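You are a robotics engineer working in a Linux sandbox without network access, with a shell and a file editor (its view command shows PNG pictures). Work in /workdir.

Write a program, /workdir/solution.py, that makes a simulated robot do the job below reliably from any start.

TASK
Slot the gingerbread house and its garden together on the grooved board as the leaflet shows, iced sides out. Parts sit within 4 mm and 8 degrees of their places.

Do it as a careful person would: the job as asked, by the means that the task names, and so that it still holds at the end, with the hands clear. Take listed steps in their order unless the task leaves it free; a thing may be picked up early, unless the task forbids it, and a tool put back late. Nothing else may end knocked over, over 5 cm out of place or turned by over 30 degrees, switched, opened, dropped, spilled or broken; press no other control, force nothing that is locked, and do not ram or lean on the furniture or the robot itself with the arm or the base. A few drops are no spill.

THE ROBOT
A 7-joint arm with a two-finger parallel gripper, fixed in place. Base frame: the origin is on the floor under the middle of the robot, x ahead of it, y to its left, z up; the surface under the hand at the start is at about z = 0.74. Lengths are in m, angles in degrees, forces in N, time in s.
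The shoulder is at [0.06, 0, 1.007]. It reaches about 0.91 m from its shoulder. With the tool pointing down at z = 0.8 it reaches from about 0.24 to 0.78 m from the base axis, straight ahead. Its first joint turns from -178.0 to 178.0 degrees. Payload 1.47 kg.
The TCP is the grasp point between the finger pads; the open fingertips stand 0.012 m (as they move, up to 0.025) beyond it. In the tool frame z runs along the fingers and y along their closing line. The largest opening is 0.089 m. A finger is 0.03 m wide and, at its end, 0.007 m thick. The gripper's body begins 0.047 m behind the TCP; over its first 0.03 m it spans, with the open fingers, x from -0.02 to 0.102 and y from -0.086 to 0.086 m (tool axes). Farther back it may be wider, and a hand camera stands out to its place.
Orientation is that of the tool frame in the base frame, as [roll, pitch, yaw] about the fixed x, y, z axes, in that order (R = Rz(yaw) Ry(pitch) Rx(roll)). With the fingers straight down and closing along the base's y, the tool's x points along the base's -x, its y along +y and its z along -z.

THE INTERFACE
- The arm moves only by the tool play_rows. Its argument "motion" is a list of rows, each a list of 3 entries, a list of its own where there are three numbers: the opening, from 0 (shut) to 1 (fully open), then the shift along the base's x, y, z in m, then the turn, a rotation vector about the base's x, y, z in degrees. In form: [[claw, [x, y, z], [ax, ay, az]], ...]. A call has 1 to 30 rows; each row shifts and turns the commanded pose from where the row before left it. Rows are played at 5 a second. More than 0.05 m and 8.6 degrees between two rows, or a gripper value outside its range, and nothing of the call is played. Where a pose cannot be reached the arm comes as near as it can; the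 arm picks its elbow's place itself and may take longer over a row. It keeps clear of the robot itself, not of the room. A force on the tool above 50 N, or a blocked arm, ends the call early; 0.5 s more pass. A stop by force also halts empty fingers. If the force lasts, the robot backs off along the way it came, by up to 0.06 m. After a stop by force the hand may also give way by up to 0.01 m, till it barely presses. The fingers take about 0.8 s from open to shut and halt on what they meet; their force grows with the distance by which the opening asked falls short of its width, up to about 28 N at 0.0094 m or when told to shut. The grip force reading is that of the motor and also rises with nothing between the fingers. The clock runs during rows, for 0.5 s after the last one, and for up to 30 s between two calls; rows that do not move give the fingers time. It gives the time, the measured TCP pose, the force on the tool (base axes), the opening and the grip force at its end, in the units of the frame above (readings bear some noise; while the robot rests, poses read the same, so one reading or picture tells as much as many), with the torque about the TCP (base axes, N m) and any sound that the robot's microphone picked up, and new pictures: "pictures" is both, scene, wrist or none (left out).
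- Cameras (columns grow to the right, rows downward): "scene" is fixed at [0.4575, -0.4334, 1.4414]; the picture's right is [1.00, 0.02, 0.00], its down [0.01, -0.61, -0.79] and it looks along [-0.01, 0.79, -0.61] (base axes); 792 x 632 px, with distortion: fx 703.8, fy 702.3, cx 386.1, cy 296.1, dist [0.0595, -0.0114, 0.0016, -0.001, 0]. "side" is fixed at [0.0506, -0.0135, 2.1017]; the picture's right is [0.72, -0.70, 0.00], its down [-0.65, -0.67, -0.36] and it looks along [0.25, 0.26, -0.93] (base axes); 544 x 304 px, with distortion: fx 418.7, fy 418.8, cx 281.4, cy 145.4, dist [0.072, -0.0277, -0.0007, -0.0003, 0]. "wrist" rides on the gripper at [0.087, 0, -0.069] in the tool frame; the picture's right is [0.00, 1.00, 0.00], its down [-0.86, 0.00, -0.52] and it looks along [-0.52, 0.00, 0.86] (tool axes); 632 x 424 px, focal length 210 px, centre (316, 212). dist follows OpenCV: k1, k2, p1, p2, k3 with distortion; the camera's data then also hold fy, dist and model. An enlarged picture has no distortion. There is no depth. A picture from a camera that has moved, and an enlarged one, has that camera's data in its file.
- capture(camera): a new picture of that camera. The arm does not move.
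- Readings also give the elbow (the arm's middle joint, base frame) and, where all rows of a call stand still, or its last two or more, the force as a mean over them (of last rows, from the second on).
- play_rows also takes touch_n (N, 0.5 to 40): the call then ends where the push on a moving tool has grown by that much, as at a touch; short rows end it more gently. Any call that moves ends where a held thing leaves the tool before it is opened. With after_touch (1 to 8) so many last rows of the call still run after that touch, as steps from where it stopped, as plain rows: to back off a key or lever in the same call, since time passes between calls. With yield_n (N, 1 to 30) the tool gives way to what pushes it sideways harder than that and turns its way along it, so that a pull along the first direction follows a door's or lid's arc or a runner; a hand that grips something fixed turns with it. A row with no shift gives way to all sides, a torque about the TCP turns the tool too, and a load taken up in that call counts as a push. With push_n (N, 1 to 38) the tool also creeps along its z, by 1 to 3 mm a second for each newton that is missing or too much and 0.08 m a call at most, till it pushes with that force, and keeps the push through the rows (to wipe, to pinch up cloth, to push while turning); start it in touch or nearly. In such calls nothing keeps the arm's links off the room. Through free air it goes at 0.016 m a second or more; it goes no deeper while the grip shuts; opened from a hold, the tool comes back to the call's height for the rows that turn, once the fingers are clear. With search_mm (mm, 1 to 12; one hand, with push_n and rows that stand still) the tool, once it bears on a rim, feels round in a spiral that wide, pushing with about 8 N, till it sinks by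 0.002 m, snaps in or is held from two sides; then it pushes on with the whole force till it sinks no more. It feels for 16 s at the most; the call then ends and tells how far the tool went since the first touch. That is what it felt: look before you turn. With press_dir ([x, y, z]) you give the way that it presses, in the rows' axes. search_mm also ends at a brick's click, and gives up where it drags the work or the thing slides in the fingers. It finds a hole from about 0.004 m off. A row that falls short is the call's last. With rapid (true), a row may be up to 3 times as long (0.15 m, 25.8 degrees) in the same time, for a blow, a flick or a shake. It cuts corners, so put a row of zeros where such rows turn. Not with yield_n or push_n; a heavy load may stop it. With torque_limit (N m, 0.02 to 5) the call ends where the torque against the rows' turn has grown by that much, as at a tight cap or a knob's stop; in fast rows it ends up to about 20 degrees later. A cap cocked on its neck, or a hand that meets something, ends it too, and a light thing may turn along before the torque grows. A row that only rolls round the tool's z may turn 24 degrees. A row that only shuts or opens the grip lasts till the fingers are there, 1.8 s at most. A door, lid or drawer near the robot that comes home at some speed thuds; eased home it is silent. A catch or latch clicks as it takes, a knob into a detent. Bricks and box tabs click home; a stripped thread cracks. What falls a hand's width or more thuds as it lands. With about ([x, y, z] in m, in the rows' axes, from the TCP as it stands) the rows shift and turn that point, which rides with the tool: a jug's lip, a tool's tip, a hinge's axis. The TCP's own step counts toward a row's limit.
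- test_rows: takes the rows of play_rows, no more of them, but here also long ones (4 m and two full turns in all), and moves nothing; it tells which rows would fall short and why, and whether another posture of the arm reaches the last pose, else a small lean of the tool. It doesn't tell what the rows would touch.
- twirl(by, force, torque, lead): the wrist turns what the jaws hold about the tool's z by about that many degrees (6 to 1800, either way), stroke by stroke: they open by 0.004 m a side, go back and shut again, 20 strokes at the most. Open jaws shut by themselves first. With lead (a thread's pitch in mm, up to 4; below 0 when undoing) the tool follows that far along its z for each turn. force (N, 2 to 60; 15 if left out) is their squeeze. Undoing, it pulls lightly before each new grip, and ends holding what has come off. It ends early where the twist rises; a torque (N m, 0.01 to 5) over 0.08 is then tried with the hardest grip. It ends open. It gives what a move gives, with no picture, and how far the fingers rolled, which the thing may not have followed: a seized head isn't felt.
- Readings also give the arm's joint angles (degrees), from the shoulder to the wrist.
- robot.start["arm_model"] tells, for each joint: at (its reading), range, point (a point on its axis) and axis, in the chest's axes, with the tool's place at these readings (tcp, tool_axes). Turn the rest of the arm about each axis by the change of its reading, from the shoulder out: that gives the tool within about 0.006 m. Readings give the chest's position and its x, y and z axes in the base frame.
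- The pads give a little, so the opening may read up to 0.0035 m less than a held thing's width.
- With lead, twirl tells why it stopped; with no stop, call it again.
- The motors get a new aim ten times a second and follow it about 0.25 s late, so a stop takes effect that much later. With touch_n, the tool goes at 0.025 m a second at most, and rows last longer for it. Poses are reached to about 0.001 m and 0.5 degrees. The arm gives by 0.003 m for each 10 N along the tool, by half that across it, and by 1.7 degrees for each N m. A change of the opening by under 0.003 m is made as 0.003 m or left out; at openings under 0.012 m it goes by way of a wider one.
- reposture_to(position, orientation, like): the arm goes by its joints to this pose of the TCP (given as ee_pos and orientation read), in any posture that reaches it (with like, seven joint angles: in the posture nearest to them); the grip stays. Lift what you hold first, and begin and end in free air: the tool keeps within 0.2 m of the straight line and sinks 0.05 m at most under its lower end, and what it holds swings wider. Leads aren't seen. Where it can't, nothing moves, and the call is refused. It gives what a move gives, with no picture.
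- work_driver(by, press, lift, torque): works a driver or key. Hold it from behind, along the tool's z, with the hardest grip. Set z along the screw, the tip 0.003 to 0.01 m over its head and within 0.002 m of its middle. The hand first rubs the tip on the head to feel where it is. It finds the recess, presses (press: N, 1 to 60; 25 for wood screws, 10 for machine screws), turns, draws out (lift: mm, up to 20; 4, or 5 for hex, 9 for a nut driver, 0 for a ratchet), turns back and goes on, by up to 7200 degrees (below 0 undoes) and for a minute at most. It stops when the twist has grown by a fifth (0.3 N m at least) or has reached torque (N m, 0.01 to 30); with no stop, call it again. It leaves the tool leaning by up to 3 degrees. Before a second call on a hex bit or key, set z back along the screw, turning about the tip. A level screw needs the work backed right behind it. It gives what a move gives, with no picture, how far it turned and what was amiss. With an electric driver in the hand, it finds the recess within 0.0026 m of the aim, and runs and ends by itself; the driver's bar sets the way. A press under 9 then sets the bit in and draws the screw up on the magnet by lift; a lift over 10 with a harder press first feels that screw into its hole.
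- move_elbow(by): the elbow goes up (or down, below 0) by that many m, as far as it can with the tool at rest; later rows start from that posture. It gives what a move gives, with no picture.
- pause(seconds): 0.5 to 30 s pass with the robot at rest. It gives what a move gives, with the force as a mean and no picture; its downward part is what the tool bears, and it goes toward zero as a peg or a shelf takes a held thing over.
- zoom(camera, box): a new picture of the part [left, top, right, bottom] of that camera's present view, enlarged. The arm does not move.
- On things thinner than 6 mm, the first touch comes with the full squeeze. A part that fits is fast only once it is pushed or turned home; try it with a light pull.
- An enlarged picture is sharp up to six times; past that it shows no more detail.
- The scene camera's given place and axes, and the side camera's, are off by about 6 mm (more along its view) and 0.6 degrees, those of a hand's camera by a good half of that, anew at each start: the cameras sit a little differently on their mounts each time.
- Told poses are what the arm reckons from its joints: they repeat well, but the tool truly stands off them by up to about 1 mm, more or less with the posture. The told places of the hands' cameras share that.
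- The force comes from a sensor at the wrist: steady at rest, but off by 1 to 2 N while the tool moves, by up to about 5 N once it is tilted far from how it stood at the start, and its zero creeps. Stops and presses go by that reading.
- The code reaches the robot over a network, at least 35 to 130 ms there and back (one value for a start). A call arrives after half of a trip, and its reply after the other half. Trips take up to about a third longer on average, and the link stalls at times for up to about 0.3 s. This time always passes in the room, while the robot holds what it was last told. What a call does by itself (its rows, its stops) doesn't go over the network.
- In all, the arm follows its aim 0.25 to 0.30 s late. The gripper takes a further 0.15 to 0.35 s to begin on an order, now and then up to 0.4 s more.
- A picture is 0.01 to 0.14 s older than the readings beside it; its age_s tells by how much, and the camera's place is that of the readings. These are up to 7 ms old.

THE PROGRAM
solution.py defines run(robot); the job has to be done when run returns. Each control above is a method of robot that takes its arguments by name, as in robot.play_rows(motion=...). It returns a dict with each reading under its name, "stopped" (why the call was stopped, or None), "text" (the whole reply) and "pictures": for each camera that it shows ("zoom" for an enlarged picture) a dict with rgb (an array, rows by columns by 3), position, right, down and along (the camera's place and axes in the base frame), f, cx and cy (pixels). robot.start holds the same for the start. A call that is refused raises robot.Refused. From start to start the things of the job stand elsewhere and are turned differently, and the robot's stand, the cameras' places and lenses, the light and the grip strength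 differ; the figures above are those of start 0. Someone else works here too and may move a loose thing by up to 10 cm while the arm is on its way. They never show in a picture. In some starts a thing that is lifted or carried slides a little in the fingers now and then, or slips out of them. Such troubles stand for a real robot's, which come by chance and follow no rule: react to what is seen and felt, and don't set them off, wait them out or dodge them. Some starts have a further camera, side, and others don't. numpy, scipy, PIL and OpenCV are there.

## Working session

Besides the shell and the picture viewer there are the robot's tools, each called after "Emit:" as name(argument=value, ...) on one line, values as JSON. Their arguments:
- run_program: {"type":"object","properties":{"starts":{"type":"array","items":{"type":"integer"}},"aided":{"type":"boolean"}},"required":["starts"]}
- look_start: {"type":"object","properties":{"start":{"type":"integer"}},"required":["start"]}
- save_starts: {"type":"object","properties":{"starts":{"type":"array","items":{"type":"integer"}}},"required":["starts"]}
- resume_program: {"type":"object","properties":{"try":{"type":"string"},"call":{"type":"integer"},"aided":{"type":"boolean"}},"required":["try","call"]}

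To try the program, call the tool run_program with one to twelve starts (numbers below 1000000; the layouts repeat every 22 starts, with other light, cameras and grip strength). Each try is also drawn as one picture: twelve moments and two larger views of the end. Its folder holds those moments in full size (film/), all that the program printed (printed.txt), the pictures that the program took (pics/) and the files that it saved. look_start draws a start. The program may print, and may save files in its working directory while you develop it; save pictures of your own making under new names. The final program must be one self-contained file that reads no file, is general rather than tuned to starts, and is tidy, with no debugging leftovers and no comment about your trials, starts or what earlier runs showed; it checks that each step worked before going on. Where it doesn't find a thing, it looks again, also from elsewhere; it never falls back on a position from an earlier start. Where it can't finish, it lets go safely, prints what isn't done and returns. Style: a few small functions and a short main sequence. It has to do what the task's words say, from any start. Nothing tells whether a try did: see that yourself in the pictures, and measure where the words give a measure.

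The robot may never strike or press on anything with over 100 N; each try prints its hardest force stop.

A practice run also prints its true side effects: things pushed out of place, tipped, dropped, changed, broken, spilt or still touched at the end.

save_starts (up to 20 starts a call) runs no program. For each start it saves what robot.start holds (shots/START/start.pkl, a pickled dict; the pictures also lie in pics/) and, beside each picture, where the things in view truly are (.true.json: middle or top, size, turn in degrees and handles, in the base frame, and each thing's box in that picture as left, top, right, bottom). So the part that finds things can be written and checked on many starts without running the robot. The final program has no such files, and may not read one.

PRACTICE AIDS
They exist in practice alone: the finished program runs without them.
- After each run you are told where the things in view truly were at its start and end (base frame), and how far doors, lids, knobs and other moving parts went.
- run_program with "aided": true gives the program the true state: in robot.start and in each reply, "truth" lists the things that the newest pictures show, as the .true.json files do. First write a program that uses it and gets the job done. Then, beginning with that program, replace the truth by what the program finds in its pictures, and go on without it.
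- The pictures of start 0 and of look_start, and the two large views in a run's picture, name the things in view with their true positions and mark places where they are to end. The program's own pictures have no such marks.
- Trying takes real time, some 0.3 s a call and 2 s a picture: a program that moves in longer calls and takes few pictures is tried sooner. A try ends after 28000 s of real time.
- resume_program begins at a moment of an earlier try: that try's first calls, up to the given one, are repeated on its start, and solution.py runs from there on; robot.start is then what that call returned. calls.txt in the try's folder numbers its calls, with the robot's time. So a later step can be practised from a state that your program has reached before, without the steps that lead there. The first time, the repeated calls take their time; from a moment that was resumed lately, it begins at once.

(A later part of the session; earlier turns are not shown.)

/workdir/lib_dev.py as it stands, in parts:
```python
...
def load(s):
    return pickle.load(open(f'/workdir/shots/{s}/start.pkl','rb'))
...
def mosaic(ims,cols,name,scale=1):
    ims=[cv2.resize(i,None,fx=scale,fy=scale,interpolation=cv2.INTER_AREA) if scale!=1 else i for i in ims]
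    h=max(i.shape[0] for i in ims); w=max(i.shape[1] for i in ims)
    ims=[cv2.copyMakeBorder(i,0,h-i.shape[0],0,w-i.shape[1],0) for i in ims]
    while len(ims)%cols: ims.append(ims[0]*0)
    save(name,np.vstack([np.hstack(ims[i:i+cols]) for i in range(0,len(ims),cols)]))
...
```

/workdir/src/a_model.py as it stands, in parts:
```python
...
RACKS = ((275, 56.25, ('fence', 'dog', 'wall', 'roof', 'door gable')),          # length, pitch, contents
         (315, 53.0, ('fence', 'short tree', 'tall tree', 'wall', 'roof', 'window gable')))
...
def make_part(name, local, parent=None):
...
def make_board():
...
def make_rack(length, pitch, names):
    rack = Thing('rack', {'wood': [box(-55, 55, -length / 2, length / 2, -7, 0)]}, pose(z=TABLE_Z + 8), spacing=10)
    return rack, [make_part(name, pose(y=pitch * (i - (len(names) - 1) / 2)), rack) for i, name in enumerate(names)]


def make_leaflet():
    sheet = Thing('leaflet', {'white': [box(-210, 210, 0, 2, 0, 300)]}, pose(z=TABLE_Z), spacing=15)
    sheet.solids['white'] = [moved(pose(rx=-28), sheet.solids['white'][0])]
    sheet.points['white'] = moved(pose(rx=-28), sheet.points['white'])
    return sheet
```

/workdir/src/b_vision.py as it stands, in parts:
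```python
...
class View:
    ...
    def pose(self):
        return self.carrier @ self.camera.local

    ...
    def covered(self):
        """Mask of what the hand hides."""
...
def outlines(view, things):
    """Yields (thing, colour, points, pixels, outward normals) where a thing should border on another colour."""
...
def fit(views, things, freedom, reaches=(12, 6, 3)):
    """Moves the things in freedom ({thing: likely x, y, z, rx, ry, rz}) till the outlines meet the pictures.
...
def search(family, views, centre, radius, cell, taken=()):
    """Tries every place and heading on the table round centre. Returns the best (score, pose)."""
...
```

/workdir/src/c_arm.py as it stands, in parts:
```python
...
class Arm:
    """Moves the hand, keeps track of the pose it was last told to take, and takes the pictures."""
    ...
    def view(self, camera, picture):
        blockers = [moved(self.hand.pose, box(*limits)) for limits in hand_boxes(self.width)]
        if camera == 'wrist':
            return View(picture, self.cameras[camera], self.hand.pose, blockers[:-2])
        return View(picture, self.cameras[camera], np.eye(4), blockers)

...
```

Emit:
run_program(starts=[0,1,2,3,4,5,6,7,8,9,10], aided=true)

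```text
start 0: the program ran to its end; ended at 39 s after 17 calls; force stops 0; side effects: none; picture: runs/008_start0/film.png
truly, at the start (base frame, m): grooved board middle [0.391, 0.315, 0.749], turned -143.0 degrees; gingerbread fence middle [0.159, 0.476, 0.767], turned -26.0 degrees; gingerbread dog middle [0.185, 0.526, 0.778], turned -26.0 degrees; gingerbread wall middle [0.209, 0.577, 0.787], turned -26.0 degrees; gingerbread roof middle [0.234, 0.628, 0.79], turned -26.0 degrees; gingerbread door gable middle [0.259, 0.678, 0.815], turned -26.0 degrees; gingerbread fence middle [0.578, 0.054, 0.767], turned -45.0 degrees; gingerbread short tree middle [0.616, 0.091, 0.781], turned -45.0 degrees; gingerbread tall tree middle [0.654, 0.128, 0.797], turned -45.0 degrees; gingerbread wall middle [0.692, 0.165, 0.787], turned -45.0 degrees; gingerbread roof middle [0.73, 0.202, 0.79], turned -45.0 degrees; gingerbread window gable middle [0.767, 0.24, 0.815], turned -45.0 degrees; gingerbread chimney middle [0.364, 0.514, 0.762], turned -51.0 degrees; cooling rack middle [0.673, 0.147, 0.75], turned -45.0 degrees
truly, at the end (base frame, m): grooved board middle [0.391, 0.315, 0.749], turned -143.0 degrees; gingerbread fence middle [0.159, 0.476, 0.767], turned -26.0 degrees; gingerbread dog middle [0.185, 0.526, 0.778], turned -26.0 degrees; gingerbread wall middle [0.209, 0.577, 0.787], turned -26.0 degrees; gingerbread roof middle [0.234, 0.628, 0.79], turned -26.0 degrees; gingerbread door gable middle [0.259, 0.678, 0.815], turned -26.0 degrees; gingerbread fence middle [0.578, 0.054, 0.767], turned -45.0 degrees; gingerbread short tree middle [0.616, 0.091, 0.781], turned -45.0 degrees; gingerbread tall tree middle [0.654, 0.128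, 0.797], turned -45.0 degrees; gingerbread wall middle [0.692, 0.165, 0.787], turned -45.0 degrees; gingerbread roof middle [0.73, 0.202, 0.79], turned -45.0 degrees; gingerbread window gable middle [0.767, 0.24, 0.815], turned -45.0 degrees; gingerbread chimney middle [0.364, 0.514, 0.762], turned -51.0 degrees; cooling rack middle [0.209, 0.577, 0.75], turned -26.0 degrees; leaflet middle [0.637, 0.576, 0.873], turned -52.0 degrees; cooling rack middle [0.673, 0.147, 0.75], turned -45.0 degrees
survey [  14.  450. 1049.    0.  -40.    0.] [295.   0.] [1.  0.2] None
survey [  44.  449. 1049.    0.  -40.   -0.] [295.   0.] [1.4 0.2] None
survey [  74.  450. 1049.    0.  -40.    0.] [296.   0.] [1.1 0.2] None
scene [  74.  450. 1049.    0.  -40.    0.] [296.   0.] [1.1 0.2] None
cal [  44.  451.  898. -120.   -0.   -0.] [ 398. -120.] [2.7 0.3] None
cal [ 44. 452. 897. -40.  -0.  -0.] [399. -40.] [3.1 0.2] None
cal [ 44. 452. 897.  40.  -0.   0.] [399.  40.] [3.3 0.2] None
cal [ 44. 452. 897. 120.   0.   0.] [400. 120.] [3.1 0.3] None

start 1: the program ran to its end; ended at 33 s after 15 calls; force stops 0; side effects: none; picture: runs/008_start1/film.png
truly, at the start (base frame, m): grooved board middle [0.504, 0.338, 0.749], turned -63.0 degrees; gingerbread fence middle [0.239, 0.452, 0.767], turned -35.0 degrees; gingerbread dog middle [0.272, 0.497, 0.778], turned -35.0 degrees; gingerbread wall middle [0.304, 0.544, 0.787], turned -35.0 degrees; gingerbread roof middle [0.336, 0.59, 0.79], turned -35.0 degrees; gingerbread door gable middle [0.369, 0.636, 0.815], turned -35.0 degrees; gingerbread fence middle [0.596, 0.044, 0.767], turned -57.0 degrees; gingerbread short tree middle [0.641, 0.073, 0.781], turned -57.0 degrees; gingerbread tall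 tree middle [0.685, 0.102, 0.797], turned -57.0 degrees; gingerbread wall middle [0.73, 0.13, 0.787], turned -57.0 degrees; gingerbread roof middle [0.774, 0.159, 0.79], turned -57.0 degrees; gingerbread window gable middle [0.819, 0.188, 0.815], turned -57.0 degrees; gingerbread chimney middle [0.152, 0.435, 0.762], turned 103.0 degrees; cooling rack middle [0.304, 0.544, 0.75], turned -35.0 degrees
truly, at the end (base frame, m): grooved board middle [0.504, 0.338, 0.749], turned -63.0 degrees; gingerbread fence middle [0.239, 0.452, 0.767], turned -35.0 degrees; gingerbread dog middle [0.272, 0.497, 0.778], turned -35.0 degrees; gingerbread wall middle [0.304, 0.544, 0.787], turned -35.0 degrees; gingerbread roof middle [0.336, 0.59, 0.79], turned -35.0 degrees; gingerbread door gable middle [0.369, 0.636, 0.815], turned -35.0 degrees; gingerbread fence middle [0.596, 0.044, 0.767], turned -57.0 degrees; gingerbread short tree middle [0.641, 0.073, 0.781], turned -57.0 degrees; gingerbread tall tree middle [0.685, 0.102, 0.797], turned -57.0 degrees; gingerbread wall middle [0.73, 0.13, 0.787], turned -57.0 degrees; gingerbread roof middle [0.774, 0.159, 0.79], turned -57.0 degrees; gingerbread window gable middle [0.819, 0.188, 0.815], turned -57.0 degrees; gingerbread chimney middle [0.152, 0.435, 0.762], turned 103.0 degrees; cooling rack middle [0.304, 0.544, 0.75], turned -35.0 degrees; cooling rack middle [0.708, 0.116, 0.75], turned -57.0 degrees; leaflet middle [0.75, 0.55, 0.873], turned -46.0 degrees
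survey [  66.  449. 1050.    0.  -40.   -0.] [296.   0.] [1.2 0.2] None
survey [  36.  449. 1050.   -0.  -40.   -0.] [294.  -0.] [1.4 0.2] None
survey [   6.  449. 1049.   -0.  -40.   -0.] [296.  -0.] [1.2 0.1] None
scene [   6.  449. 1049.   -0.  -40.   -0.] [296.  -0.] [1.2 0.1] None
cal [  36.  515.  899. -120.   -0.    0.] [ 459. -120.] [1.  0.4] None
cal [ 36. 514. 900. -40.  -0.  -0.] [460. -40.] [1.7 0.2] None
cal [ 36. 514. 900.  40.   0.   0.] [461.  40.] [1.7 0.2] None
cal [ 36. 515. 900. 120.  -0.  -0.] [460. 120.] [1.4 0.2] None

start 2: the program ran to its end; ended at 37 s after 16 calls; force stops 0; side effects: none; picture: runs/008_start2/film.png
truly, at the start (base frame, m): grooved board middle [0.483, 0.265, 0.749], turned 46.0 degrees; gingerbread fence middle [0.268, 0.375, 0.767], turned -28.0 degrees; gingerbread dog middle [0.296, 0.424, 0.778], turned -28.0 degrees; gingerbread wall middle [0.322, 0.474, 0.787], turned -28.0 degrees; gingerbread roof middle [0.349, 0.524, 0.79], turned -28.0 degrees; gingerbread door gable middle [0.376, 0.573, 0.815], turned -28.0 degrees; gingerbread fence middle [0.636, -0.035, 0.767], turned -24.0 degrees; gingerbread short tree middle [0.658, 0.013, 0.781], turned -24.0 degrees; gingerbread tall tree middle [0.68, 0.061, 0.797], turned -24.0 degrees; gingerbread wall middle [0.702, 0.109, 0.787], turned -24.0 degrees; gingerbread roof middle [0.724, 0.158, 0.79], turned -24.0 degrees; gingerbread window gable middle [0.746, 0.206, 0.815], turned -24.0 degrees; gingerbread chimney middle [0.07, 0.47, 0.762], turned 17.0 degrees; cooling rack middle [0.322, 0.474, 0.75], turned -28.0 degrees
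truly, at the end (base frame, m): grooved board middle [0.483, 0.265, 0.749], turned 46.0 degrees; gingerbread fence middle [0.268, 0.375, 0.767], turned -28.0 degrees; gingerbread dog middle [0.296, 0.424, 0.778], turned -28.0 degrees; gingerbread wall middle [0.322, 0.474, 0.787], turned -28.0 degrees; gingerbread roof middle [0.349, 0.524, 0.79], turned -28.0 degrees; gingerbread door gable middle [0.376, 0.573, 0.815], turned -28.0 degrees; gingerbread fence middle [0.636, -0.035, 0.767], turned -24.0 degrees; gingerbread short tree middle [0.658, 0.013, 0.781], turned -24.0 degrees; gingerbread tall tree middle [0.68, 0.061, 0.797], turned -24.0 degrees; gingerbread wall middle [0.702, 0.109, 0.787], turned -24.0 degrees; gingerbread roof middle [0.724, 0.158, 0.79], turned -24.0 degrees; gingerbread window gable middle [0.746, 0.206, 0.815], turned -24.0 degrees; gingerbread chimney middle [0.07, 0.47, 0.762], turned 17.0 degrees; cooling rack middle [0.691, 0.085, 0.75], turned -24.0 degrees; cooling rack middle [0.322, 0.474, 0.75], turned -28.0 degrees; leaflet middle [0.739, 0.47, 0.873], turned -47.0 degrees
survey [  60.  450. 1051.    0.  -40.    0.] [297.   0.] [1.4 0.3] None
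survey [  30.  450. 1052.   -0.  -40.    0.] [297.  -0.] [1.9 0.3] None
survey [  -0.  450. 1052.    0.  -40.    0.] [297.   0.] [1.8 0.1] None
scene [  -0.  450. 1052.    0.  -40.    0.] [297.   0.] [1.8 0.1] None
cal [  30.  470.  901. -120.   -0.    0.] [ 418. -120.] [1.4 0.2] None
cal [ 30. 470. 902. -40.  -0.   0.] [418. -40.] [1.5 0.1] None
cal [ 30. 470. 902.  40.  -0.   0.] [419.  40.] [1.6 0.2] None
cal [ 30. 470. 902. 120.   0.  -0.] [419. 120.] [1.5 0.3] None

start 3: the program ran to its end; ended at 36 s after 16 calls; force stops 0; side effects: none; picture: runs/008_start3/film.png
truly, at the start (base frame, m): grooved board middle [0.48, -0.044, 0.749], turned -60.0 degrees; gingerbread fence middle [0.338, 0.25, 0.767], turned -91.0 degrees; gingerbread dog middle [0.394, 0.248, 0.778], turned -91.0 degrees; gingerbread wall middle [0.45, 0.248, 0.787], turned -91.0 degrees; gingerbread roof middle [0.507, 0.247, 0.79], turned -91.0 degrees; gingerbread door gable middle [0.563, 0.246, 0.815], turned -91.0 degrees; gingerbread fence middle [0.349, -0.402, 0.767], turned -71.0 degrees; gingerbread short tree middle [0.399, -0.384, 0.781], turned -71.0 degrees; gingerbread tall tree middle [0.45, -0.367, 0.797], turned -71.0 degrees; gingerbread wall middle [0.5, -0.35, 0.787], turned -71.0 degrees; gingerbread roof middle [0.55, -0.333, 0.79], turned -71.0 degrees; gingerbread window gable middle [0.6, -0.315, 0.815], turned -71.0 degrees; gingerbread chimney middle [0.358, 0.394, 0.762], turned -114.0 degrees; cooling rack middle [0.45, 0.248, 0.75], turned -91.0 degrees; leaflet middle [0.81, 0.032, 0.873], turned -81.0 degrees
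truly, at the end (base frame, m): grooved board middle [0.48, -0.044, 0.749], turned -60.0 degrees; gingerbread fence middle [0.338, 0.25, 0.767], turned -91.0 degrees; gingerbread dog middle [0.394, 0.248, 0.778], turned -91.0 degrees; gingerbread wall middle [0.45, 0.248, 0.787], turned -91.0 degrees; gingerbread roof middle [0.507, 0.247, 0.79], turned -91.0 degrees; gingerbread door gable middle [0.563, 0.246, 0.815], turned -91.0 degrees; gingerbread fence middle [0.349, -0.402, 0.767], turned -71.0 degrees; gingerbread short tree middle [0.399, -0.384, 0.781], turned -71.0 degrees; gingerbread tall tree middle [0.45, -0.367, 0.797], turned -71.0 degrees; gingerbread wall middle [0.5, -0.35, 0.787], turned -71.0 degrees; gingerbread roof middle [0.55, -0.333, 0.79], turned -71.0 degrees; gingerbread window gable middle [0.6, -0.315, 0.815], turned -71.0 degrees; gingerbread chimney middle [0.358, 0.394, 0.762], turned -114.0 degrees; cooling rack middle [0.45, 0.248, 0.75], turned -91.0 degrees; cooling rack middle [0.475, -0.359, 0.75], turned -71.0 degrees; leaflet middle [0.81, 0.032, 0.873], turned -81.0 degrees
survey [  25.  450. 1051.    0.  -40.    0.] [297.   0.] [1.3 0.2] None
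survey [  -5.  449. 1051.    0.  -40.    0.] [297.   0.] [1.4 0.2] None
survey [ -35.  449. 1051.   -0.  -40.   -0.] [296.  -0.] [1.  0.3] None
scene [ -35.  449. 1051.   -0.  -40.   -0.] [296.  -0.] [1.  0.3] None
cal [  -4.  381.  902. -120.    0.    0.] [ 336. -120.] [1.6 0.1] None
cal [ -4. 381. 901. -40.   0.  -0.] [337. -40.] [0.9 0.3] None
cal [ -4. 381. 901.  40.   0.  -0.] [336.  40.] [1. 0.] None
cal [ -4. 381. 901. 120.  -0.  -0.] [336. 120.] [1.4 0.2] None

start 4: the program ran to its end; ended at 33 s after 15 calls; force stops 0; side effects: none; picture: runs/008_start4/film.png
truly, at the start (base frame, m): grooved board middle [0.457, 0.459, 0.749], turned 42.0 degrees; gingerbread fence middle [0.183, 0.477, 0.767], turned -30.0 degrees; gingerbread dog middle [0.211, 0.525, 0.778], turned -30.0 degrees; gingerbread wall middle [0.238, 0.575, 0.787], turned -30.0 degrees; gingerbread roof middle [0.266, 0.624, 0.79], turned -30.0 degrees; gingerbread door gable middle [0.293, 0.673, 0.815], turned -30.0 degrees; gingerbread fence middle [0.561, 0.11, 0.767], turned -38.0 degrees; gingerbread short tree middle [0.594, 0.152, 0.781], turned -38.0 degrees; gingerbread tall tree middle [0.626, 0.194, 0.797], turned -38.0 degrees; gingerbread wall middle [0.659, 0.236, 0.787], turned -38.0 degrees; gingerbread roof middle [0.691, 0.278, 0.79], turned -38.0 degrees; gingerbread window gable middle [0.724, 0.32, 0.815], turned -38.0 degrees; gingerbread chimney middle [0.439, 0.703, 0.762], turned 179.0 degrees; cooling rack middle [0.238, 0.575, 0.75], turned -30.0 degrees
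truly, at the end (base frame, m): grooved board middle [0.457, 0.459, 0.749], turned 42.0 degrees; gingerbread fence middle [0.183, 0.477, 0.767], turned -30.0 degrees; gingerbread dog middle [0.211, 0.525, 0.778], turned -30.0 degrees; gingerbread wall middle [0.238, 0.575, 0.787], turned -30.0 degrees; gingerbread roof middle [0.266, 0.624, 0.79], turned -30.0 degrees; gingerbread door gable middle [0.293, 0.673, 0.815], turned -30.0 degrees; gingerbread fence middle [0.561, 0.11, 0.767], turned -38.0 degrees; gingerbread short tree middle [0.594, 0.152, 0.781], turned -38.0 degrees; gingerbread tall tree middle [0.626, 0.194, 0.797], turned -38.0 degrees; gingerbread wall middle [0.659, 0.236, 0.787], turned -38.0 degrees; gingerbread roof middle [0.691, 0.278, 0.79], turned -38.0 degrees; gingerbread window gable middle [0.724, 0.32, 0.815], turned -38.0 degrees; gingerbread chimney middle [0.439, 0.703, 0.762], turned 179.0 degrees; cooling rack middle [0.238, 0.575, 0.75], turned -30.0 degrees; cooling rack middle [0.642, 0.215, 0.75], turned -38.0 degrees; leaflet middle [0.717, 0.652, 0.873], turned -45.0 degrees
survey [  80.  450. 1049.    0.  -40.   -0.] [296.   0.] [1.1 0.2] None
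survey [  50.  450. 1049.    0.  -40.    0.] [297.   0.] [0.8 0.2] None
survey [  20.  450. 1049.   -0.  -40.    0.] [295.  -0.] [1.3 0.2] None
scene [  20.  450. 1049.   -0.  -40.    0.] [295.  -0.] [1.3 0.2] None
cal [  50.  562.  899. -120.    0.   -0.] [ 506. -120.] [1.  0.2] None
cal [ 50. 562. 899. -40.  -0.  -0.] [504. -40.] [1.6 0.4] None
cal [ 50. 562. 899.  40.  -0.  -0.] [505.  40.] [1.  0.1] None
cal [ 50. 563. 899. 120.   0.   0.] [506. 120.] [1.1 0.1] None

start 5: the program ran to its end; ended at 33 s after 15 calls; force stops 0; side effects: none; picture: runs/008_start5/film.png
truly, at the start (base frame, m): grooved board middle [0.469, 0.28, 0.749], turned 72.0 degrees; gingerbread fence middle [0.15, 0.355, 0.767], turned -48.0 degrees; gingerbread dog middle [0.192, 0.392, 0.778], turned -48.0 degrees; gingerbread wall middle [0.233, 0.431, 0.787], turned -48.0 degrees; gingerbread roof middle [0.275, 0.469, 0.79], turned -48.0 degrees; gingerbread door gable middle [0.316, 0.507, 0.815], turned -48.0 degrees; gingerbread fence middle [0.63, -0.028, 0.767], turned -56.0 degrees; gingerbread short tree middle [0.674, 0.001, 0.781], turned -56.0 degrees; gingerbread tall tree middle [0.718, 0.031, 0.797], turned -56.0 degrees; gingerbread wall middle [0.762, 0.06, 0.787], turned -56.0 degrees; gingerbread roof middle [0.806, 0.09, 0.79], turned -56.0 degrees; gingerbread window gable middle [0.85, 0.119, 0.815], turned -56.0 degrees; gingerbread chimney middle [0.375, 0.611, 0.762], turned 46.0 degrees; cooling rack middle [0.233, 0.431, 0.75], turned -48.0 degrees; leaflet middle [0.749, 0.449, 0.873], turned -43.0 degrees
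truly, at the end (base frame, m): grooved board middle [0.469, 0.28, 0.749], turned 72.0 degrees; gingerbread fence middle [0.15, 0.355, 0.767], turned -48.0 degrees; gingerbread dog middle [0.192, 0.392, 0.778], turned -48.0 degrees; gingerbread wall middle [0.233, 0.431, 0.787], turned -48.0 degrees; gingerbread roof middle [0.275, 0.469, 0.79], turned -48.0 degrees; gingerbread door gable middle [0.316, 0.507, 0.815], turned -48.0 degrees; gingerbread fence middle [0.63, -0.028, 0.767], turned -56.0 degrees; gingerbread short tree middle [0.674, 0.001, 0.781], turned -56.0 degrees; gingerbread tall tree middle [0.718, 0.031, 0.797], turned -56.0 degrees; gingerbread wall middle [0.762, 0.06, 0.787], turned -56.0 degrees; gingerbread roof middle [0.806, 0.09, 0.79], turned -56.0 degrees; gingerbread window gable middle [0.85, 0.119, 0.815], turned -56.0 degrees; gingerbread chimney middle [0.375, 0.611, 0.762], turned 46.0 degrees; cooling rack middle [0.233, 0.431, 0.75], turned -48.0 degrees; leaflet middle [0.749, 0.449, 0.873], turned -43.0 degrees; cooling rack middle [0.74, 0.046, 0.75], turned -56.0 degrees
survey [  64.  450. 1050.    0.  -40.    0.] [297.   0.] [0.6 0. ] None
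survey [  34.  450. 1050.   -0.  -40.    0.] [297.  -0.] [0.7 0.2] None
survey [   4.  449. 1051.    0.  -40.    0.] [297.   0.] [1.2 0.3] None
scene [   4.  449. 1051.    0.  -40.    0.] [297.   0.] [1.2 0.3] None
cal [  34.  462.  901. -120.    0.    0.] [ 411. -120.] [1.2 0.1] None
cal [ 34. 462. 901. -40.   0.  -0.] [411. -40.] [1.  0.3] None
cal [ 34. 462. 901.  40.  -0.  -0.] [411.  40.] [1.  0.3] None
cal [ 34. 462. 901. 120.  -0.  -0.] [410. 120.] [0.8 0.1] None

start 6: the program ran to its end; ended at 41 s after 17 calls; force stops 0; side effects: none; picture: runs/008_start6/film.png
truly, at the start (base frame, m): grooved board middle [0.436, 0.378, 0.749], turned 155.0 degrees; gingerbread fence middle [0.112, 0.5, 0.767], turned -56.0 degrees; gingerbread dog middle [0.159, 0.53, 0.778], turned -56.0 degrees; gingerbread wall middle [0.206, 0.562, 0.787], turned -56.0 degrees; gingerbread roof middle [0.253, 0.593, 0.79], turned -56.0 degrees; gingerbread door gable middle [0.3, 0.624, 0.815], turned -56.0 degrees; gingerbread fence middle [0.536, 0.063, 0.767], turned -47.0 degrees; gingerbread short tree middle [0.574, 0.1, 0.781], turned -47.0 degrees; gingerbread tall tree middle [0.613, 0.136, 0.797], turned -47.0 degrees; gingerbread wall middle [0.651, 0.173, 0.787], turned -47.0 degrees; gingerbread roof middle [0.69, 0.209, 0.79], turned -47.0 degrees; gingerbread window gable middle [0.729, 0.245, 0.815], turned -47.0 degrees; gingerbread chimney middle [0.123, 0.713, 0.762], turned -93.0 degrees; cooling rack middle [0.632, 0.154, 0.75], turned -47.0 degrees
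truly, at the end (base frame, m): grooved board middle [0.436, 0.378, 0.749], turned 155.0 degrees; gingerbread fence middle [0.112, 0.5, 0.767], turned -56.0 degrees; gingerbread dog middle [0.159, 0.53, 0.778], turned -56.0 degrees; gingerbread wall middle [0.206, 0.562, 0.787], turned -56.0 degrees; gingerbread roof middle [0.253, 0.593, 0.79], turned -56.0 degrees; gingerbread door gable middle [0.3, 0.624, 0.815], turned -56.0 degrees; gingerbread fence middle [0.536, 0.063, 0.767], turned -47.0 degrees; gingerbread short tree middle [0.574, 0.1, 0.781], turned -47.0 degrees; gingerbread tall tree middle [0.613, 0.136, 0.797], turned -47.0 degrees; gingerbread wall middle [0.651, 0.173, 0.787], turned -47.0 degrees; gingerbread roof middle [0.69, 0.209, 0.79], turned -47.0 degrees; gingerbread window gable middle [0.729, 0.245, 0.815], turned -47.0 degrees; gingerbread chimney middle [0.123, 0.713, 0.762], turned -93.0 degrees; cooling rack middle [0.632, 0.154, 0.75], turned -47.0 degrees; cooling rack middle [0.206, 0.562, 0.75], turned -56.0 degrees; leaflet middle [0.688, 0.572, 0.873], turned -30.0 degrees
survey [  15.  450. 1051.    0.  -40.    0.] [297.   0.] [1.3 0.1] None
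survey [  45.  450. 1052.   -0.  -40.   -0.] [297.  -0.] [1.5 0.2] None
survey [  75.  450. 1051.    0.  -40.    0.] [296.   0.] [0.9 0.2] None
scene [  75.  450. 1051.    0.  -40.    0.] [296.   0.] [0.9 0.2] None
cal [  45.  493.  899. -120.    0.   -0.] [ 440. -120.] [1.1 0.1] None
cal [ 45. 493. 900. -40.  -0.  -0.] [439. -40.] [0.8 0.2] None
cal [ 45. 492. 900.  40.  -0.  -0.] [438.  40.] [0.6 0.3] None
cal [ 45. 493. 900. 120.  -0.   0.] [439. 120.] [0.8 0.3] None

start 7: the program ran to its end; ended at 34 s after 16 calls; force stops 0; side effects: none; picture: runs/008_start7/film.png
truly, at the start (base frame, m): grooved board middle [0.517, 0.13, 0.749], turned 51.0 degrees; gingerbread fence middle [0.399, 0.398, 0.767], turned -71.0 degrees; gingerbread dog middle [0.453, 0.416, 0.778], turned -71.0 degrees; gingerbread wall middle [0.505, 0.435, 0.787], turned -71.0 degrees; gingerbread roof middle [0.558, 0.454, 0.79], turned -71.0 degrees; gingerbread door gable middle [0.611, 0.473, 0.815], turned -71.0 degrees; gingerbread fence middle [0.477, -0.197, 0.767], turned -88.0 degrees; gingerbread short tree middle [0.53, -0.195, 0.781], turned -88.0 degrees; gingerbread tall tree middle [0.582, -0.193, 0.797], turned -88.0 degrees; gingerbread wall middle [0.635, -0.192, 0.787], turned -88.0 degrees; gingerbread roof middle [0.688, -0.19, 0.79], turned -88.0 degrees; gingerbread window gable middle [0.741, -0.189, 0.815], turned -88.0 degrees; gingerbread chimney middle [0.407, 0.595, 0.762], turned 150.0 degrees; cooling rack middle [0.505, 0.435, 0.75], turned -71.0 degrees; leaflet middle [0.831, 0.175, 0.873], turned -92.0 degrees
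truly, at the end (base frame, m): grooved board middle [0.517, 0.13, 0.749], turned 51.0 degrees; gingerbread fence middle [0.399, 0.398, 0.767], turned -71.0 degrees; gingerbread dog middle [0.453, 0.416, 0.778], turned -71.0 degrees; gingerbread wall middle [0.505, 0.435, 0.787], turned -71.0 degrees; gingerbread roof middle [0.558, 0.454, 0.79], turned -71.0 degrees; gingerbread door gable middle [0.611, 0.473, 0.815], turned -71.0 degrees; gingerbread fence middle [0.477, -0.197, 0.767], turned -88.0 degrees; gingerbread short tree middle [0.53, -0.195, 0.781], turned -88.0 degrees; gingerbread tall tree middle [0.582, -0.193, 0.797], turned -88.0 degrees; gingerbread wall middle [0.635, -0.192, 0.787], turned -88.0 degrees; gingerbread roof middle [0.688, -0.19, 0.79], turned -88.0 degrees; gingerbread window gable middle [0.741, -0.189, 0.815], turned -88.0 degrees; gingerbread chimney middle [0.407, 0.595, 0.762], turned 150.0 degrees; leaflet middle [0.831, 0.175, 0.873], turned -92.0 degrees; cooling rack middle [0.505, 0.435, 0.75], turned -71.0 degrees; cooling rack middle [0.609, -0.193, 0.75], turned -88.0 degrees
survey [  46.  449. 1050.    0.  -40.    0.] [296.   0.] [0.9 0.2] None
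survey [  16.  450. 1050.    0.  -40.    0.] [297.   0.] [0.2 0.2] None
survey [ -14.  450. 1050.   -0.  -40.    0.] [296.  -0.] [0.4 0.2] None
scene [ -14.  450. 1050.   -0.  -40.    0.] [296.  -0.] [0.4 0.2] None
cal [  16.  445.  900. -120.    0.   -0.] [ 395. -120.] [0.2 0.2] None
cal [ 16. 446. 900. -40.  -0.  -0.] [395. -40.] [0.3 0.1] None
cal [ 16. 445. 900.  40.  -0.  -0.] [394.  40.] [0.2 0.2] None
cal [ 16. 446. 900. 120.   0.   0.] [396. 120.] [0.4 0.3] None

start 8: the program ran to its end; ended at 38 s after 16 calls; force stops 0; side effects: none; picture: runs/008_start8/film.png
truly, at the start (base frame, m): grooved board middle [0.459, -0.229, 0.749], turned 76.0 degrees; gingerbread fence middle [0.309, 0.103, 0.767], turned -84.0 degrees; gingerbread dog middle [0.365, 0.108, 0.778], turned -84.0 degrees; gingerbread wall middle [0.421, 0.115, 0.787], turned -84.0 degrees; gingerbread roof middle [0.476, 0.121, 0.79], turned -84.0 degrees; gingerbread door gable middle [0.532, 0.126, 0.815], turned -84.0 degrees; gingerbread fence middle [0.331, -0.574, 0.767], turned -78.0 degrees; gingerbread short tree middle [0.382, -0.563, 0.781], turned -78.0 degrees; gingerbread tall tree middle [0.434, -0.551, 0.797], turned -78.0 degrees; gingerbread wall middle [0.486, -0.54, 0.787], turned -78.0 degrees; gingerbread roof middle [0.538, -0.529, 0.79], turned -78.0 degrees; gingerbread window gable middle [0.589, -0.517, 0.815], turned -78.0 degrees; gingerbread chimney middle [0.642, 0.102, 0.762], turned 101.0 degrees; cooling rack middle [0.46, -0.546, 0.75], turned -78.0 degrees
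truly, at the end (base frame, m): grooved board middle [0.459, -0.229, 0.749], turned 76.0 degrees; gingerbread fence middle [0.309, 0.103, 0.767], turned -84.0 degrees; gingerbread dog middle [0.365, 0.108, 0.778], turned -84.0 degrees; gingerbread wall middle [0.421, 0.115, 0.787], turned -84.0 degrees; gingerbread roof middle [0.476, 0.121, 0.79], turned -84.0 degrees; gingerbread door gable middle [0.532, 0.126, 0.815], turned -84.0 degrees; gingerbread fence middle [0.331, -0.574, 0.767], turned -78.0 degrees; gingerbread short tree middle [0.382, -0.563, 0.781], turned -78.0 degrees; gingerbread tall tree middle [0.434, -0.551, 0.797], turned -78.0 degrees; gingerbread wall middle [0.486, -0.54, 0.787], turned -78.0 degrees; gingerbread roof middle [0.538, -0.529, 0.79], turned -78.0 degrees; gingerbread window gable middle [0.589, -0.517, 0.815], turned -78.0 degrees; gingerbread chimney middle [0.642, 0.102, 0.762], turned 101.0 degrees; cooling rack middle [0.46, -0.546, 0.75], turned -78.0 degrees; cooling rack middle [0.421, 0.115, 0.75], turned -84.0 degrees; leaflet middle [0.809, -0.186, 0.873], turned -98.0 degrees
survey [ -60.  450. 1050.   -0.  -40.   -0.] [297.  -0.] [0.6 0.1] None
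survey [ -31.  450. 1050.    0.  -40.   -0.] [297.   0.] [0.4 0.3] None
survey [  -0.  450. 1050.   -0.  -40.   -0.] [297.  -0.] [0.3 0.3] None
scene [  -0.  450. 1050.   -0.  -40.   -0.] [297.  -0.] [0.3 0.3] None
cal [ -31.  428.  898. -120.   -0.    0.] [ 378. -120.] [1.9 0.1] None
cal [-31. 427. 898. -40.   0.  -0.] [378. -40.] [1.7 0.2] None
cal [-31. 427. 898.  40.   0.  -0.] [378.  40.] [1.6 0.2] None
cal [-31. 427. 898. 120.  -0.   0.] [376. 120.] [1.8 0.3] None

start 9: the program ran to its end; ended at 38 s after 16 calls; force stops 0; side effects: none; picture: runs/008_start9/film.png
truly, at the start (base frame, m): grooved board middle [0.481, -0.099, 0.749], turned 163.0 degrees; gingerbread fence middle [0.317, 0.126, 0.767], turned -74.0 degrees; gingerbread dog middle [0.371, 0.141, 0.778], turned -74.0 degrees; gingerbread wall middle [0.425, 0.157, 0.787], turned -74.0 degrees; gingerbread roof middle [0.479, 0.173, 0.79], turned -74.0 degrees; gingerbread door gable middle [0.533, 0.189, 0.815], turned -74.0 degrees; gingerbread fence middle [0.383, -0.381, 0.767], turned -84.0 degrees; gingerbread short tree middle [0.436, -0.376, 0.781], turned -84.0 degrees; gingerbread tall tree middle [0.489, -0.371, 0.797], turned -84.0 degrees; gingerbread wall middle [0.541, -0.365, 0.787], turned -84.0 degrees; gingerbread roof middle [0.594, -0.36, 0.79], turned -84.0 degrees; gingerbread window gable middle [0.647, -0.355, 0.815], turned -84.0 degrees; gingerbread chimney middle [0.544, 0.304, 0.762], turned 14.0 degrees; cooling rack middle [0.515, -0.368, 0.75], turned -84.0 degrees
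truly, at the end (base frame, m): grooved board middle [0.481, -0.099, 0.749], turned 163.0 degrees; gingerbread fence middle [0.317, 0.126, 0.767], turned -74.0 degrees; gingerbread dog middle [0.371, 0.141, 0.778], turned -74.0 degrees; gingerbread wall middle [0.425, 0.157, 0.787], turned -74.0 degrees; gingerbread roof middle [0.479, 0.173, 0.79], turned -74.0 degrees; gingerbread door gable middle [0.533, 0.189, 0.815], turned -74.0 degrees; gingerbread fence middle [0.383, -0.381, 0.767], turned -84.0 degrees; gingerbread short tree middle [0.436, -0.376, 0.781], turned -84.0 degrees; gingerbread tall tree middle [0.489, -0.371, 0.797], turned -84.0 degrees; gingerbread wall middle [0.541, -0.365, 0.787], turned -84.0 degrees; gingerbread roof middle [0.594, -0.36, 0.79], turned -84.0 degrees; gingerbread window gable middle [0.647, -0.355, 0.815], turned -84.0 degrees; gingerbread chimney middle [0.544, 0.304, 0.762], turned 14.0 degrees; cooling rack middle [0.425, 0.157, 0.75], turned -74.0 degrees; cooling rack middle [0.515, -0.368, 0.75], turned -84.0 degrees; leaflet middle [0.814, -0.097, 0.873], turned -84.0 degrees
survey [-4.30e+01  4.50e+02  1.05e+03 -1.00e+00 -4.00e+01 -0.00e+00] [297.  -1.] [0.8 0.4] None
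survey [ -13.  449. 1051.    0.  -40.    0.] [297.   0.] [1.  0.2] None
survey [  17.  450. 1050.   -0.  -40.   -0.] [297.  -0.] [0.4 0.3] None
scene [  17.  450. 1050.   -0.  -40.   -0.] [297.  -0.] [0.4 0.3] None
cal [ -13.  406.  899. -120.   -0.    0.] [ 357. -120.] [0.9 0.4] None
cal [-13. 406. 899. -40.   0.   0.] [359. -40.] [1.  0.2] None
cal [-13. 406. 899.  40.   0.  -0.] [359.  40.] [1.2 0.2] None
cal [-13. 406. 899. 120.  -0.  -0.] [357. 120.] [1.3 0.3] None

start 10: the program ran to its end; ended at 45 s after 17 calls; force stops 0; side effects: none; picture: runs/008_start10/film.png
truly, at the start (base frame, m): grooved board middle [0.481, 0.419, 0.749], turned -53.0 degrees; gingerbread fence middle [0.117, 0.453, 0.767], turned -44.0 degrees; gingerbread dog middle [0.157, 0.492, 0.778], turned -44.0 degrees; gingerbread wall middle [0.196, 0.533, 0.787], turned -44.0 degrees; gingerbread roof middle [0.235, 0.573, 0.79], turned -44.0 degrees; gingerbread door gable middle [0.275, 0.614, 0.815], turned -44.0 degrees; gingerbread fence middle [0.599, 0.045, 0.767], turned -24.0 degrees; gingerbread short tree middle [0.621, 0.093, 0.781], turned -24.0 degrees; gingerbread tall tree middle [0.642, 0.142, 0.797], turned -24.0 degrees; gingerbread wall middle [0.663, 0.191, 0.787], turned -24.0 degrees; gingerbread roof middle [0.684, 0.239, 0.79], turned -24.0 degrees; gingerbread window gable middle [0.706, 0.288, 0.815], turned -24.0 degrees; gingerbread chimney middle [0.353, 0.674, 0.762], turned -15.0 degrees; cooling rack middle [0.652, 0.166, 0.75], turned -24.0 degrees; cooling rack middle [0.196, 0.533, 0.75], turned -44.0 degrees; leaflet middle [0.757, 0.517, 0.873], turned -43.0 degrees
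truly, at the end (base frame, m): grooved board middle [0.481, 0.419, 0.749], turned -53.0 degrees; gingerbread fence middle [0.117, 0.453, 0.767], turned -44.0 degrees; gingerbread dog middle [0.157, 0.492, 0.778], turned -44.0 degrees; gingerbread wall middle [0.196, 0.533, 0.787], turned -44.0 degrees; gingerbread roof middle [0.235, 0.573, 0.79], turned -44.0 degrees; gingerbread door gable middle [0.275, 0.614, 0.815], turned -44.0 degrees; gingerbread fence middle [0.599, 0.045, 0.767], turned -24.0 degrees; gingerbread short tree middle [0.621, 0.093, 0.781], turned -24.0 degrees; gingerbread tall tree middle [0.642, 0.142, 0.797], turned -24.0 degrees; gingerbread wall middle [0.663, 0.191, 0.787], turned -24.0 degrees; gingerbread roof middle [0.684, 0.239, 0.79], turned -24.0 degrees; gingerbread window gable middle [0.706, 0.288, 0.815], turned -24.0 degrees; gingerbread chimney middle [0.353, 0.674, 0.762], turned -15.0 degrees; leaflet middle [0.757, 0.517, 0.873], turned -43.0 degrees; cooling rack middle [0.652, 0.166, 0.75], turned -24.0 degrees; cooling rack middle [0.196, 0.533, 0.75], turned -44.0 degrees
survey [  14.  450. 1051.   -0.  -40.    0.] [297.  -0.] [0.9 0.2] None
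survey [  44.  450. 1050.   -0.  -40.   -0.] [297.  -0.] [0.5 0.3] None
survey [  74.  450. 1050.   -0.  -40.   -0.] [298.  -0.] [0.6 0.4] None
scene [  74.  450. 1050.   -0.  -40.   -0.] [298.  -0.] [0.6 0.4] None
cal [  44.  571.  899. -120.   -0.    0.] [ 514. -120.] [0.7 0.2] None
cal [ 44. 571. 899. -40.  -0.   0.] [514. -40.] [0.9 0.1] None
cal [ 44. 571. 899.  40.   0.  -0.] [515.  40.] [0.9 0.1] None
cal [ 44. 571. 899. 120.  -0.  -0.] [513. 120.] [0.9 0.2] None
```

```bash
cd /workdir && cat > dev.py <<'EOF'
import sys,time,pickle,glob
exec(''.join(open(f).read() for f in sorted(glob.glob('/workdir/src/*.py'))))
from lib_dev import mosaic,save
def tp(t): return pose(t['centre'][0]*1e3,t['centre'][1]*1e3,0,rz=t['yaw'])
def yaw(P): return math.degrees(math.atan2(P[1,0],P[0,0]))
def err(P,Q,sym=360):
    y=(yaw(P)-yaw(Q)+sym/2)%sym-sym/2
    return '%5.1f %5.1f'%(norm(P[:2,3]-Q[:2,3]),y)
class Fake:
    def __init__(s,start): s.start=start
def survey_data(s):
    d=pickle.load(open(f'/workdir/runs/008_start{s}/log.pkl','rb'))
    arm=Arm(Fake(d['start'])); V={}
    V['start']=dict(arm.last_views)
    tr={}
    for e in d['log']:
        arm.hand.local=e['tool']; arm.width=e['width']
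        V.setdefault(e['tag'],[]).append(arm.view(e['cam'],e['pic']))
        for t in e['truth'] or []: tr[(t['name'],tuple(t['centre']))]=t
    return arm,V,list(tr.values())
def overlay(view,things,scale=1):
    im=cv2.resize(view.rgb.astype(np.uint8),None,fx=scale,fy=scale,interpolation=cv2.INTER_CUBIC)
    im[cv2.resize(view.covered(),None,fx=scale,fy=scale,interpolation=cv2.INTER_NEAREST)>0,2]=160
    for thing,colour,points,pixels,normals in outlines(view,things):
        for p in pixels: cv2.circle(im,tuple(np.round(((p+0.5)*scale-0.5)*16).astype(int)),12,(255,255,0) if colour=='brown' else (255,0,255),-1,cv2.LINE_AA,4)
    return im
EOF
python -c "
from dev import *
ims=[]
for s in (0,5,8):
    arm,V,tr=survey_data(s)
    ims+=[overlay(v,[]) for v in V['survey']]
ims+=[overlay(v,[]) for v in V['cal'][:3]]
mosaic(ims,3,'m0',0.8)
"
```

```text
(no output)
```

View /workdir/pics/m0.png

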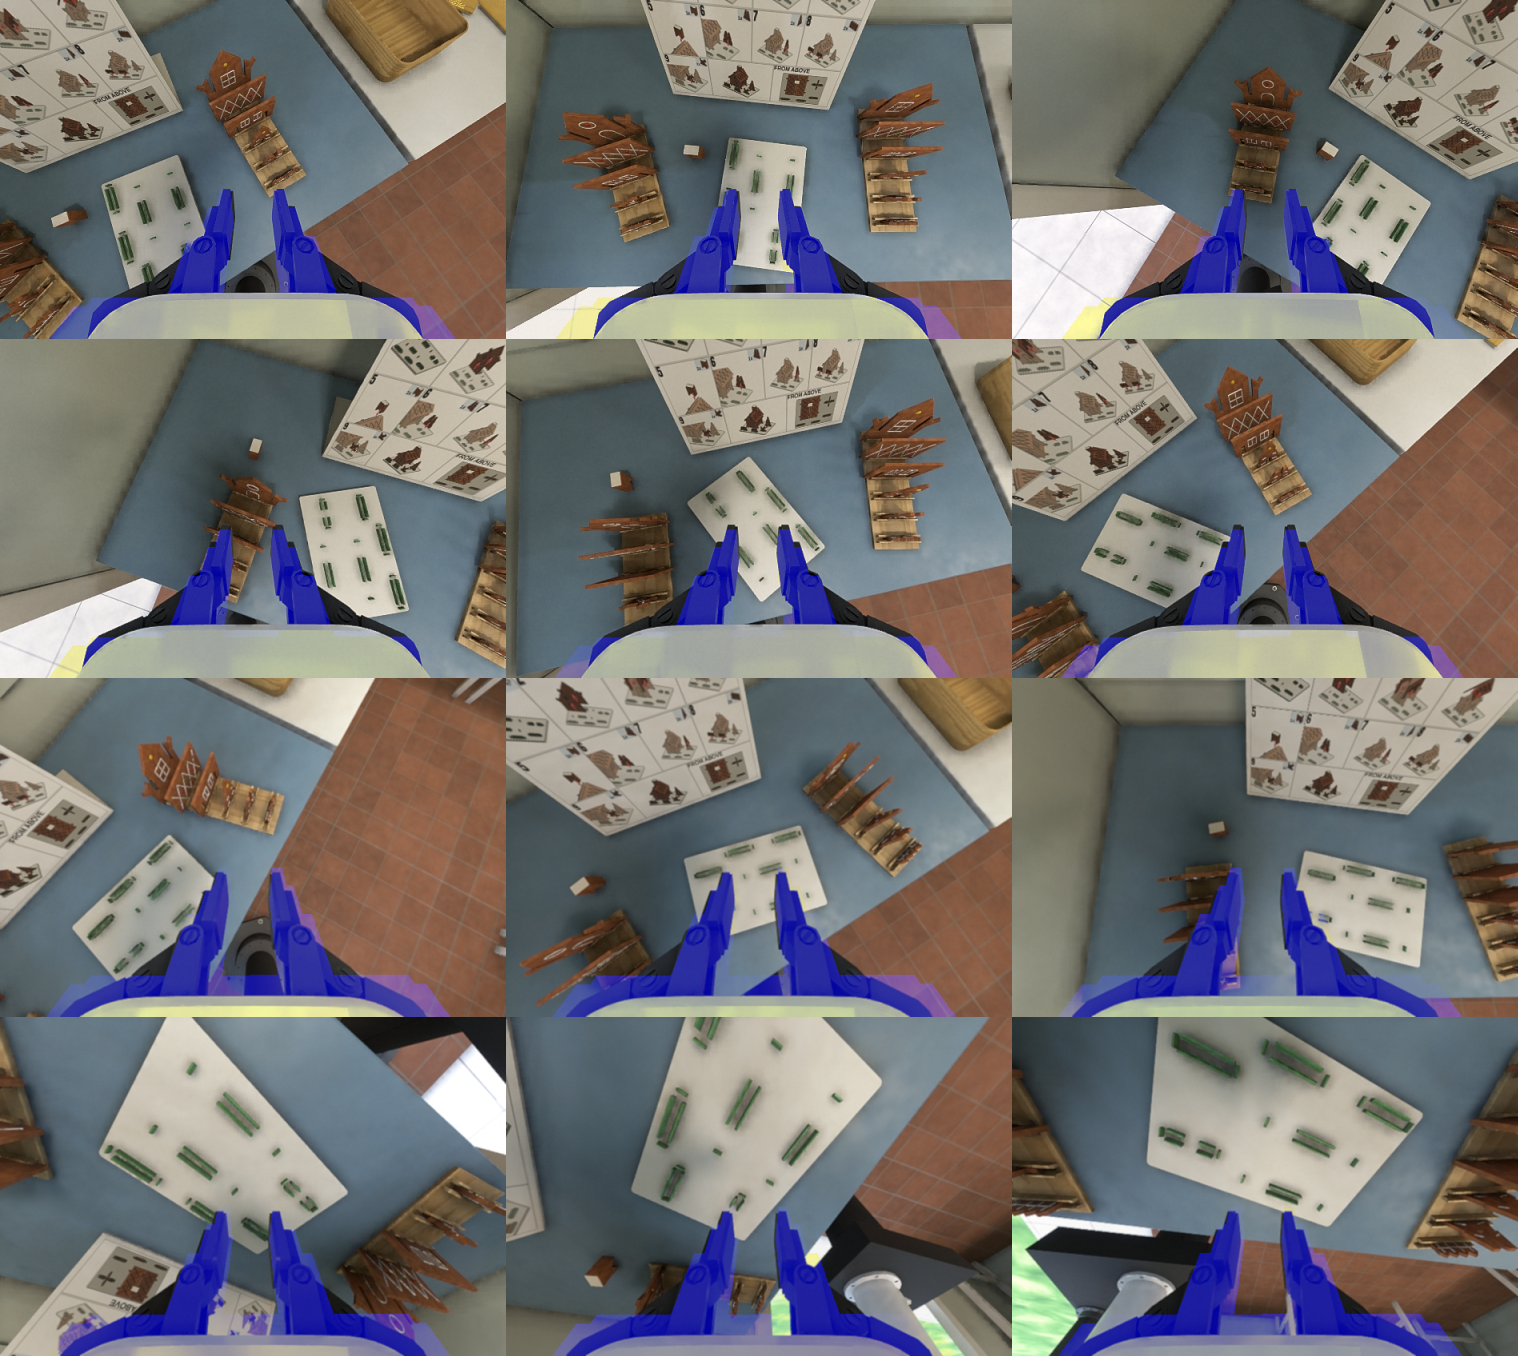

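```bash
cd /workdir && cat > t_survey.py <<'EOF'
from dev import *
FLAT=(8,8,0,0,0,4)
for s in map(int,sys.argv[1:]):
    arm,V,tr=survey_data(s); t0=time.time()
    views=V['survey']+V['scene']; W=V['survey']
    g=lambda n:[tp(t) for t in tr if n in t['name']]
    out='%d '%s
    b=make_board(); sc,b.local=search([b],views,(450,100),700,8); m=fit(W,[b],{b:FLAT}); out+='board %.2f %.2f %s'%(sc,m[b],err(b.pose,g('board')[0]))
    c0=b.pose[:3,3]; taken=[(c0,110)]; things=[b]
    for spec,nm in zip(RACKS[::-1],('window','door')):
        r,parts=make_rack(*spec); sc,r.local=search([r]+parts,views,c0,520,8,taken); things+=[r]+parts
        m=fit(W,things,{r:FLAT}); taken.append((r.pose[:3,3],100))
        out+=' | rack %.2f %.2f %s'%(sc,np.mean(list(m.values())),err(parts[-1].pose,g(nm)[0]))
    c=make_part('chimney',pose(z=740)); sc,c.local=search([c],W,c0,600,5,taken); sc2,_=search([c],W,c0,600,5,taken+[(c.pose[:3,3],60)]); things+=[c]
    m=fit(W,things,{c:(8,8,0,0,0,30)},(6,4,3))
    out+=' | chim %.2f (%.2f) %.2f %s'%(sc,sc2,m[c],err(c.pose,g('chimney')[0],180))
    l=make_leaflet(); sc,l.local=search([l],W,c0*1.4,250,10,taken); things+=[l]
    m=fit(W,things,{l:(20,20,0,0,0,10)},(20,10,5))
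    out+=' | leaf %.2f %.2f %s'%(sc,m[l],err(l.pose@pose(y=96.5),g('leaflet')[0]))
    print(out,'%.1fs'%(time.time()-t0),flush=True)
    mosaic([overlay(v,things) for v in views],2,'m1')
EOF
python t_survey.py 0 1 2 3 4 5 > /tmp/a.txt & python t_survey.py 6 7 8 9 10 > /tmp/b.txt; wait; cat /tmp/a.txt /tmp/b.txt
```

```text
0 board 0.44 0.44   0.1  -0.1 | rack 0.59 0.73   1.1  -0.3 | rack 0.57 0.72   2.0  -0.1 | chim 0.48 (0.39) 0.75   2.1  -0.8 | leaf 0.62 0.35 189.1 -179.9 5.3s
1 board 0.45 0.81   2.1   0.3 | rack 0.56 0.85   3.8   0.8 | rack 0.55 0.87   1.2  -0.5 | chim 0.50 (0.34) 0.97   0.8  -0.1 | leaf 0.64 0.41 182.1 -179.1 5.3s
2 board 0.46 0.70   2.3  -0.5 | rack 0.58 0.78   2.7  -0.5 | rack 0.54 0.86   2.9  -1.1 | chim 0.49 (0.39) 1.00   3.1  -0.8 | leaf 0.61 0.08 181.4 163.5 5.3s
3 board 0.40 0.66   0.6  -0.3 | rack 0.59 0.89   1.5   0.2 | rack 0.59 0.75   0.8  -0.1 | chim 0.54 (0.38) 0.98   0.7   0.3 | leaf 0.60 0.06 126.7 -22.3 5.2s
4 board 0.42 0.34   4.1  -1.3 | rack 0.58 0.62   5.7   0.1 | rack 0.56 0.53   1.4  -0.2 | chim 0.53 (0.37) 0.53   3.0   2.5 | leaf 0.58 0.05 309.0 174.9 5.1s
5 board 0.41 0.49   1.7   0.1 | rack 0.56 0.69   3.0  -0.2 | rack 0.55 0.72   2.3   0.4 | chim 0.48 (0.37) 0.89   1.2   0.4 | leaf 0.62 0.31 189.9 179.2 5.1s
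6 board 0.39 0.33   9.2   0.4 | rack 0.57 0.52   3.3   0.8 | rack 0.63 0.50   5.9  -1.8 | chim 0.52 (0.40) 0.76   4.4   1.0 | leaf 0.58 0.14 294.4 -176.6 5.4s
7 board 0.37 0.35   4.2   0.4 | rack 0.56 0.66   7.1   0.0 | rack 0.50 0.64   6.2   0.0 | chim 0.54 (0.39) 0.93   3.8  -1.5 | leaf 0.59 0.11 178.6 -157.8 5.4s
8 board 0.37 0.26   5.6  -1.1 | rack 0.58 0.74   6.3   1.0 | rack 0.58 0.43   3.6  -0.4 | chim 0.46 (0.37) 0.71   5.8  -0.9 | leaf 0.61 0.07 179.9  -0.7 5.3s
9 board 0.41 0.34   4.0  -0.5 | rack 0.54 0.67   7.3  -0.7 | rack 0.55 0.44   5.3  -0.4 | chim 0.41 (0.37) 0.63   7.6  -0.7 | leaf 0.64 0.05 132.9  -6.8 5.2s
10 board 0.43 0.61   2.2   0.1 | rack 0.61 0.81   2.2   0.6 | rack 0.58 0.80   3.1  -0.7 | chim 0.54 (0.42) 0.70   3.2   1.8 | leaf 0.63 0.24 284.9  -9.6 5.1s
```

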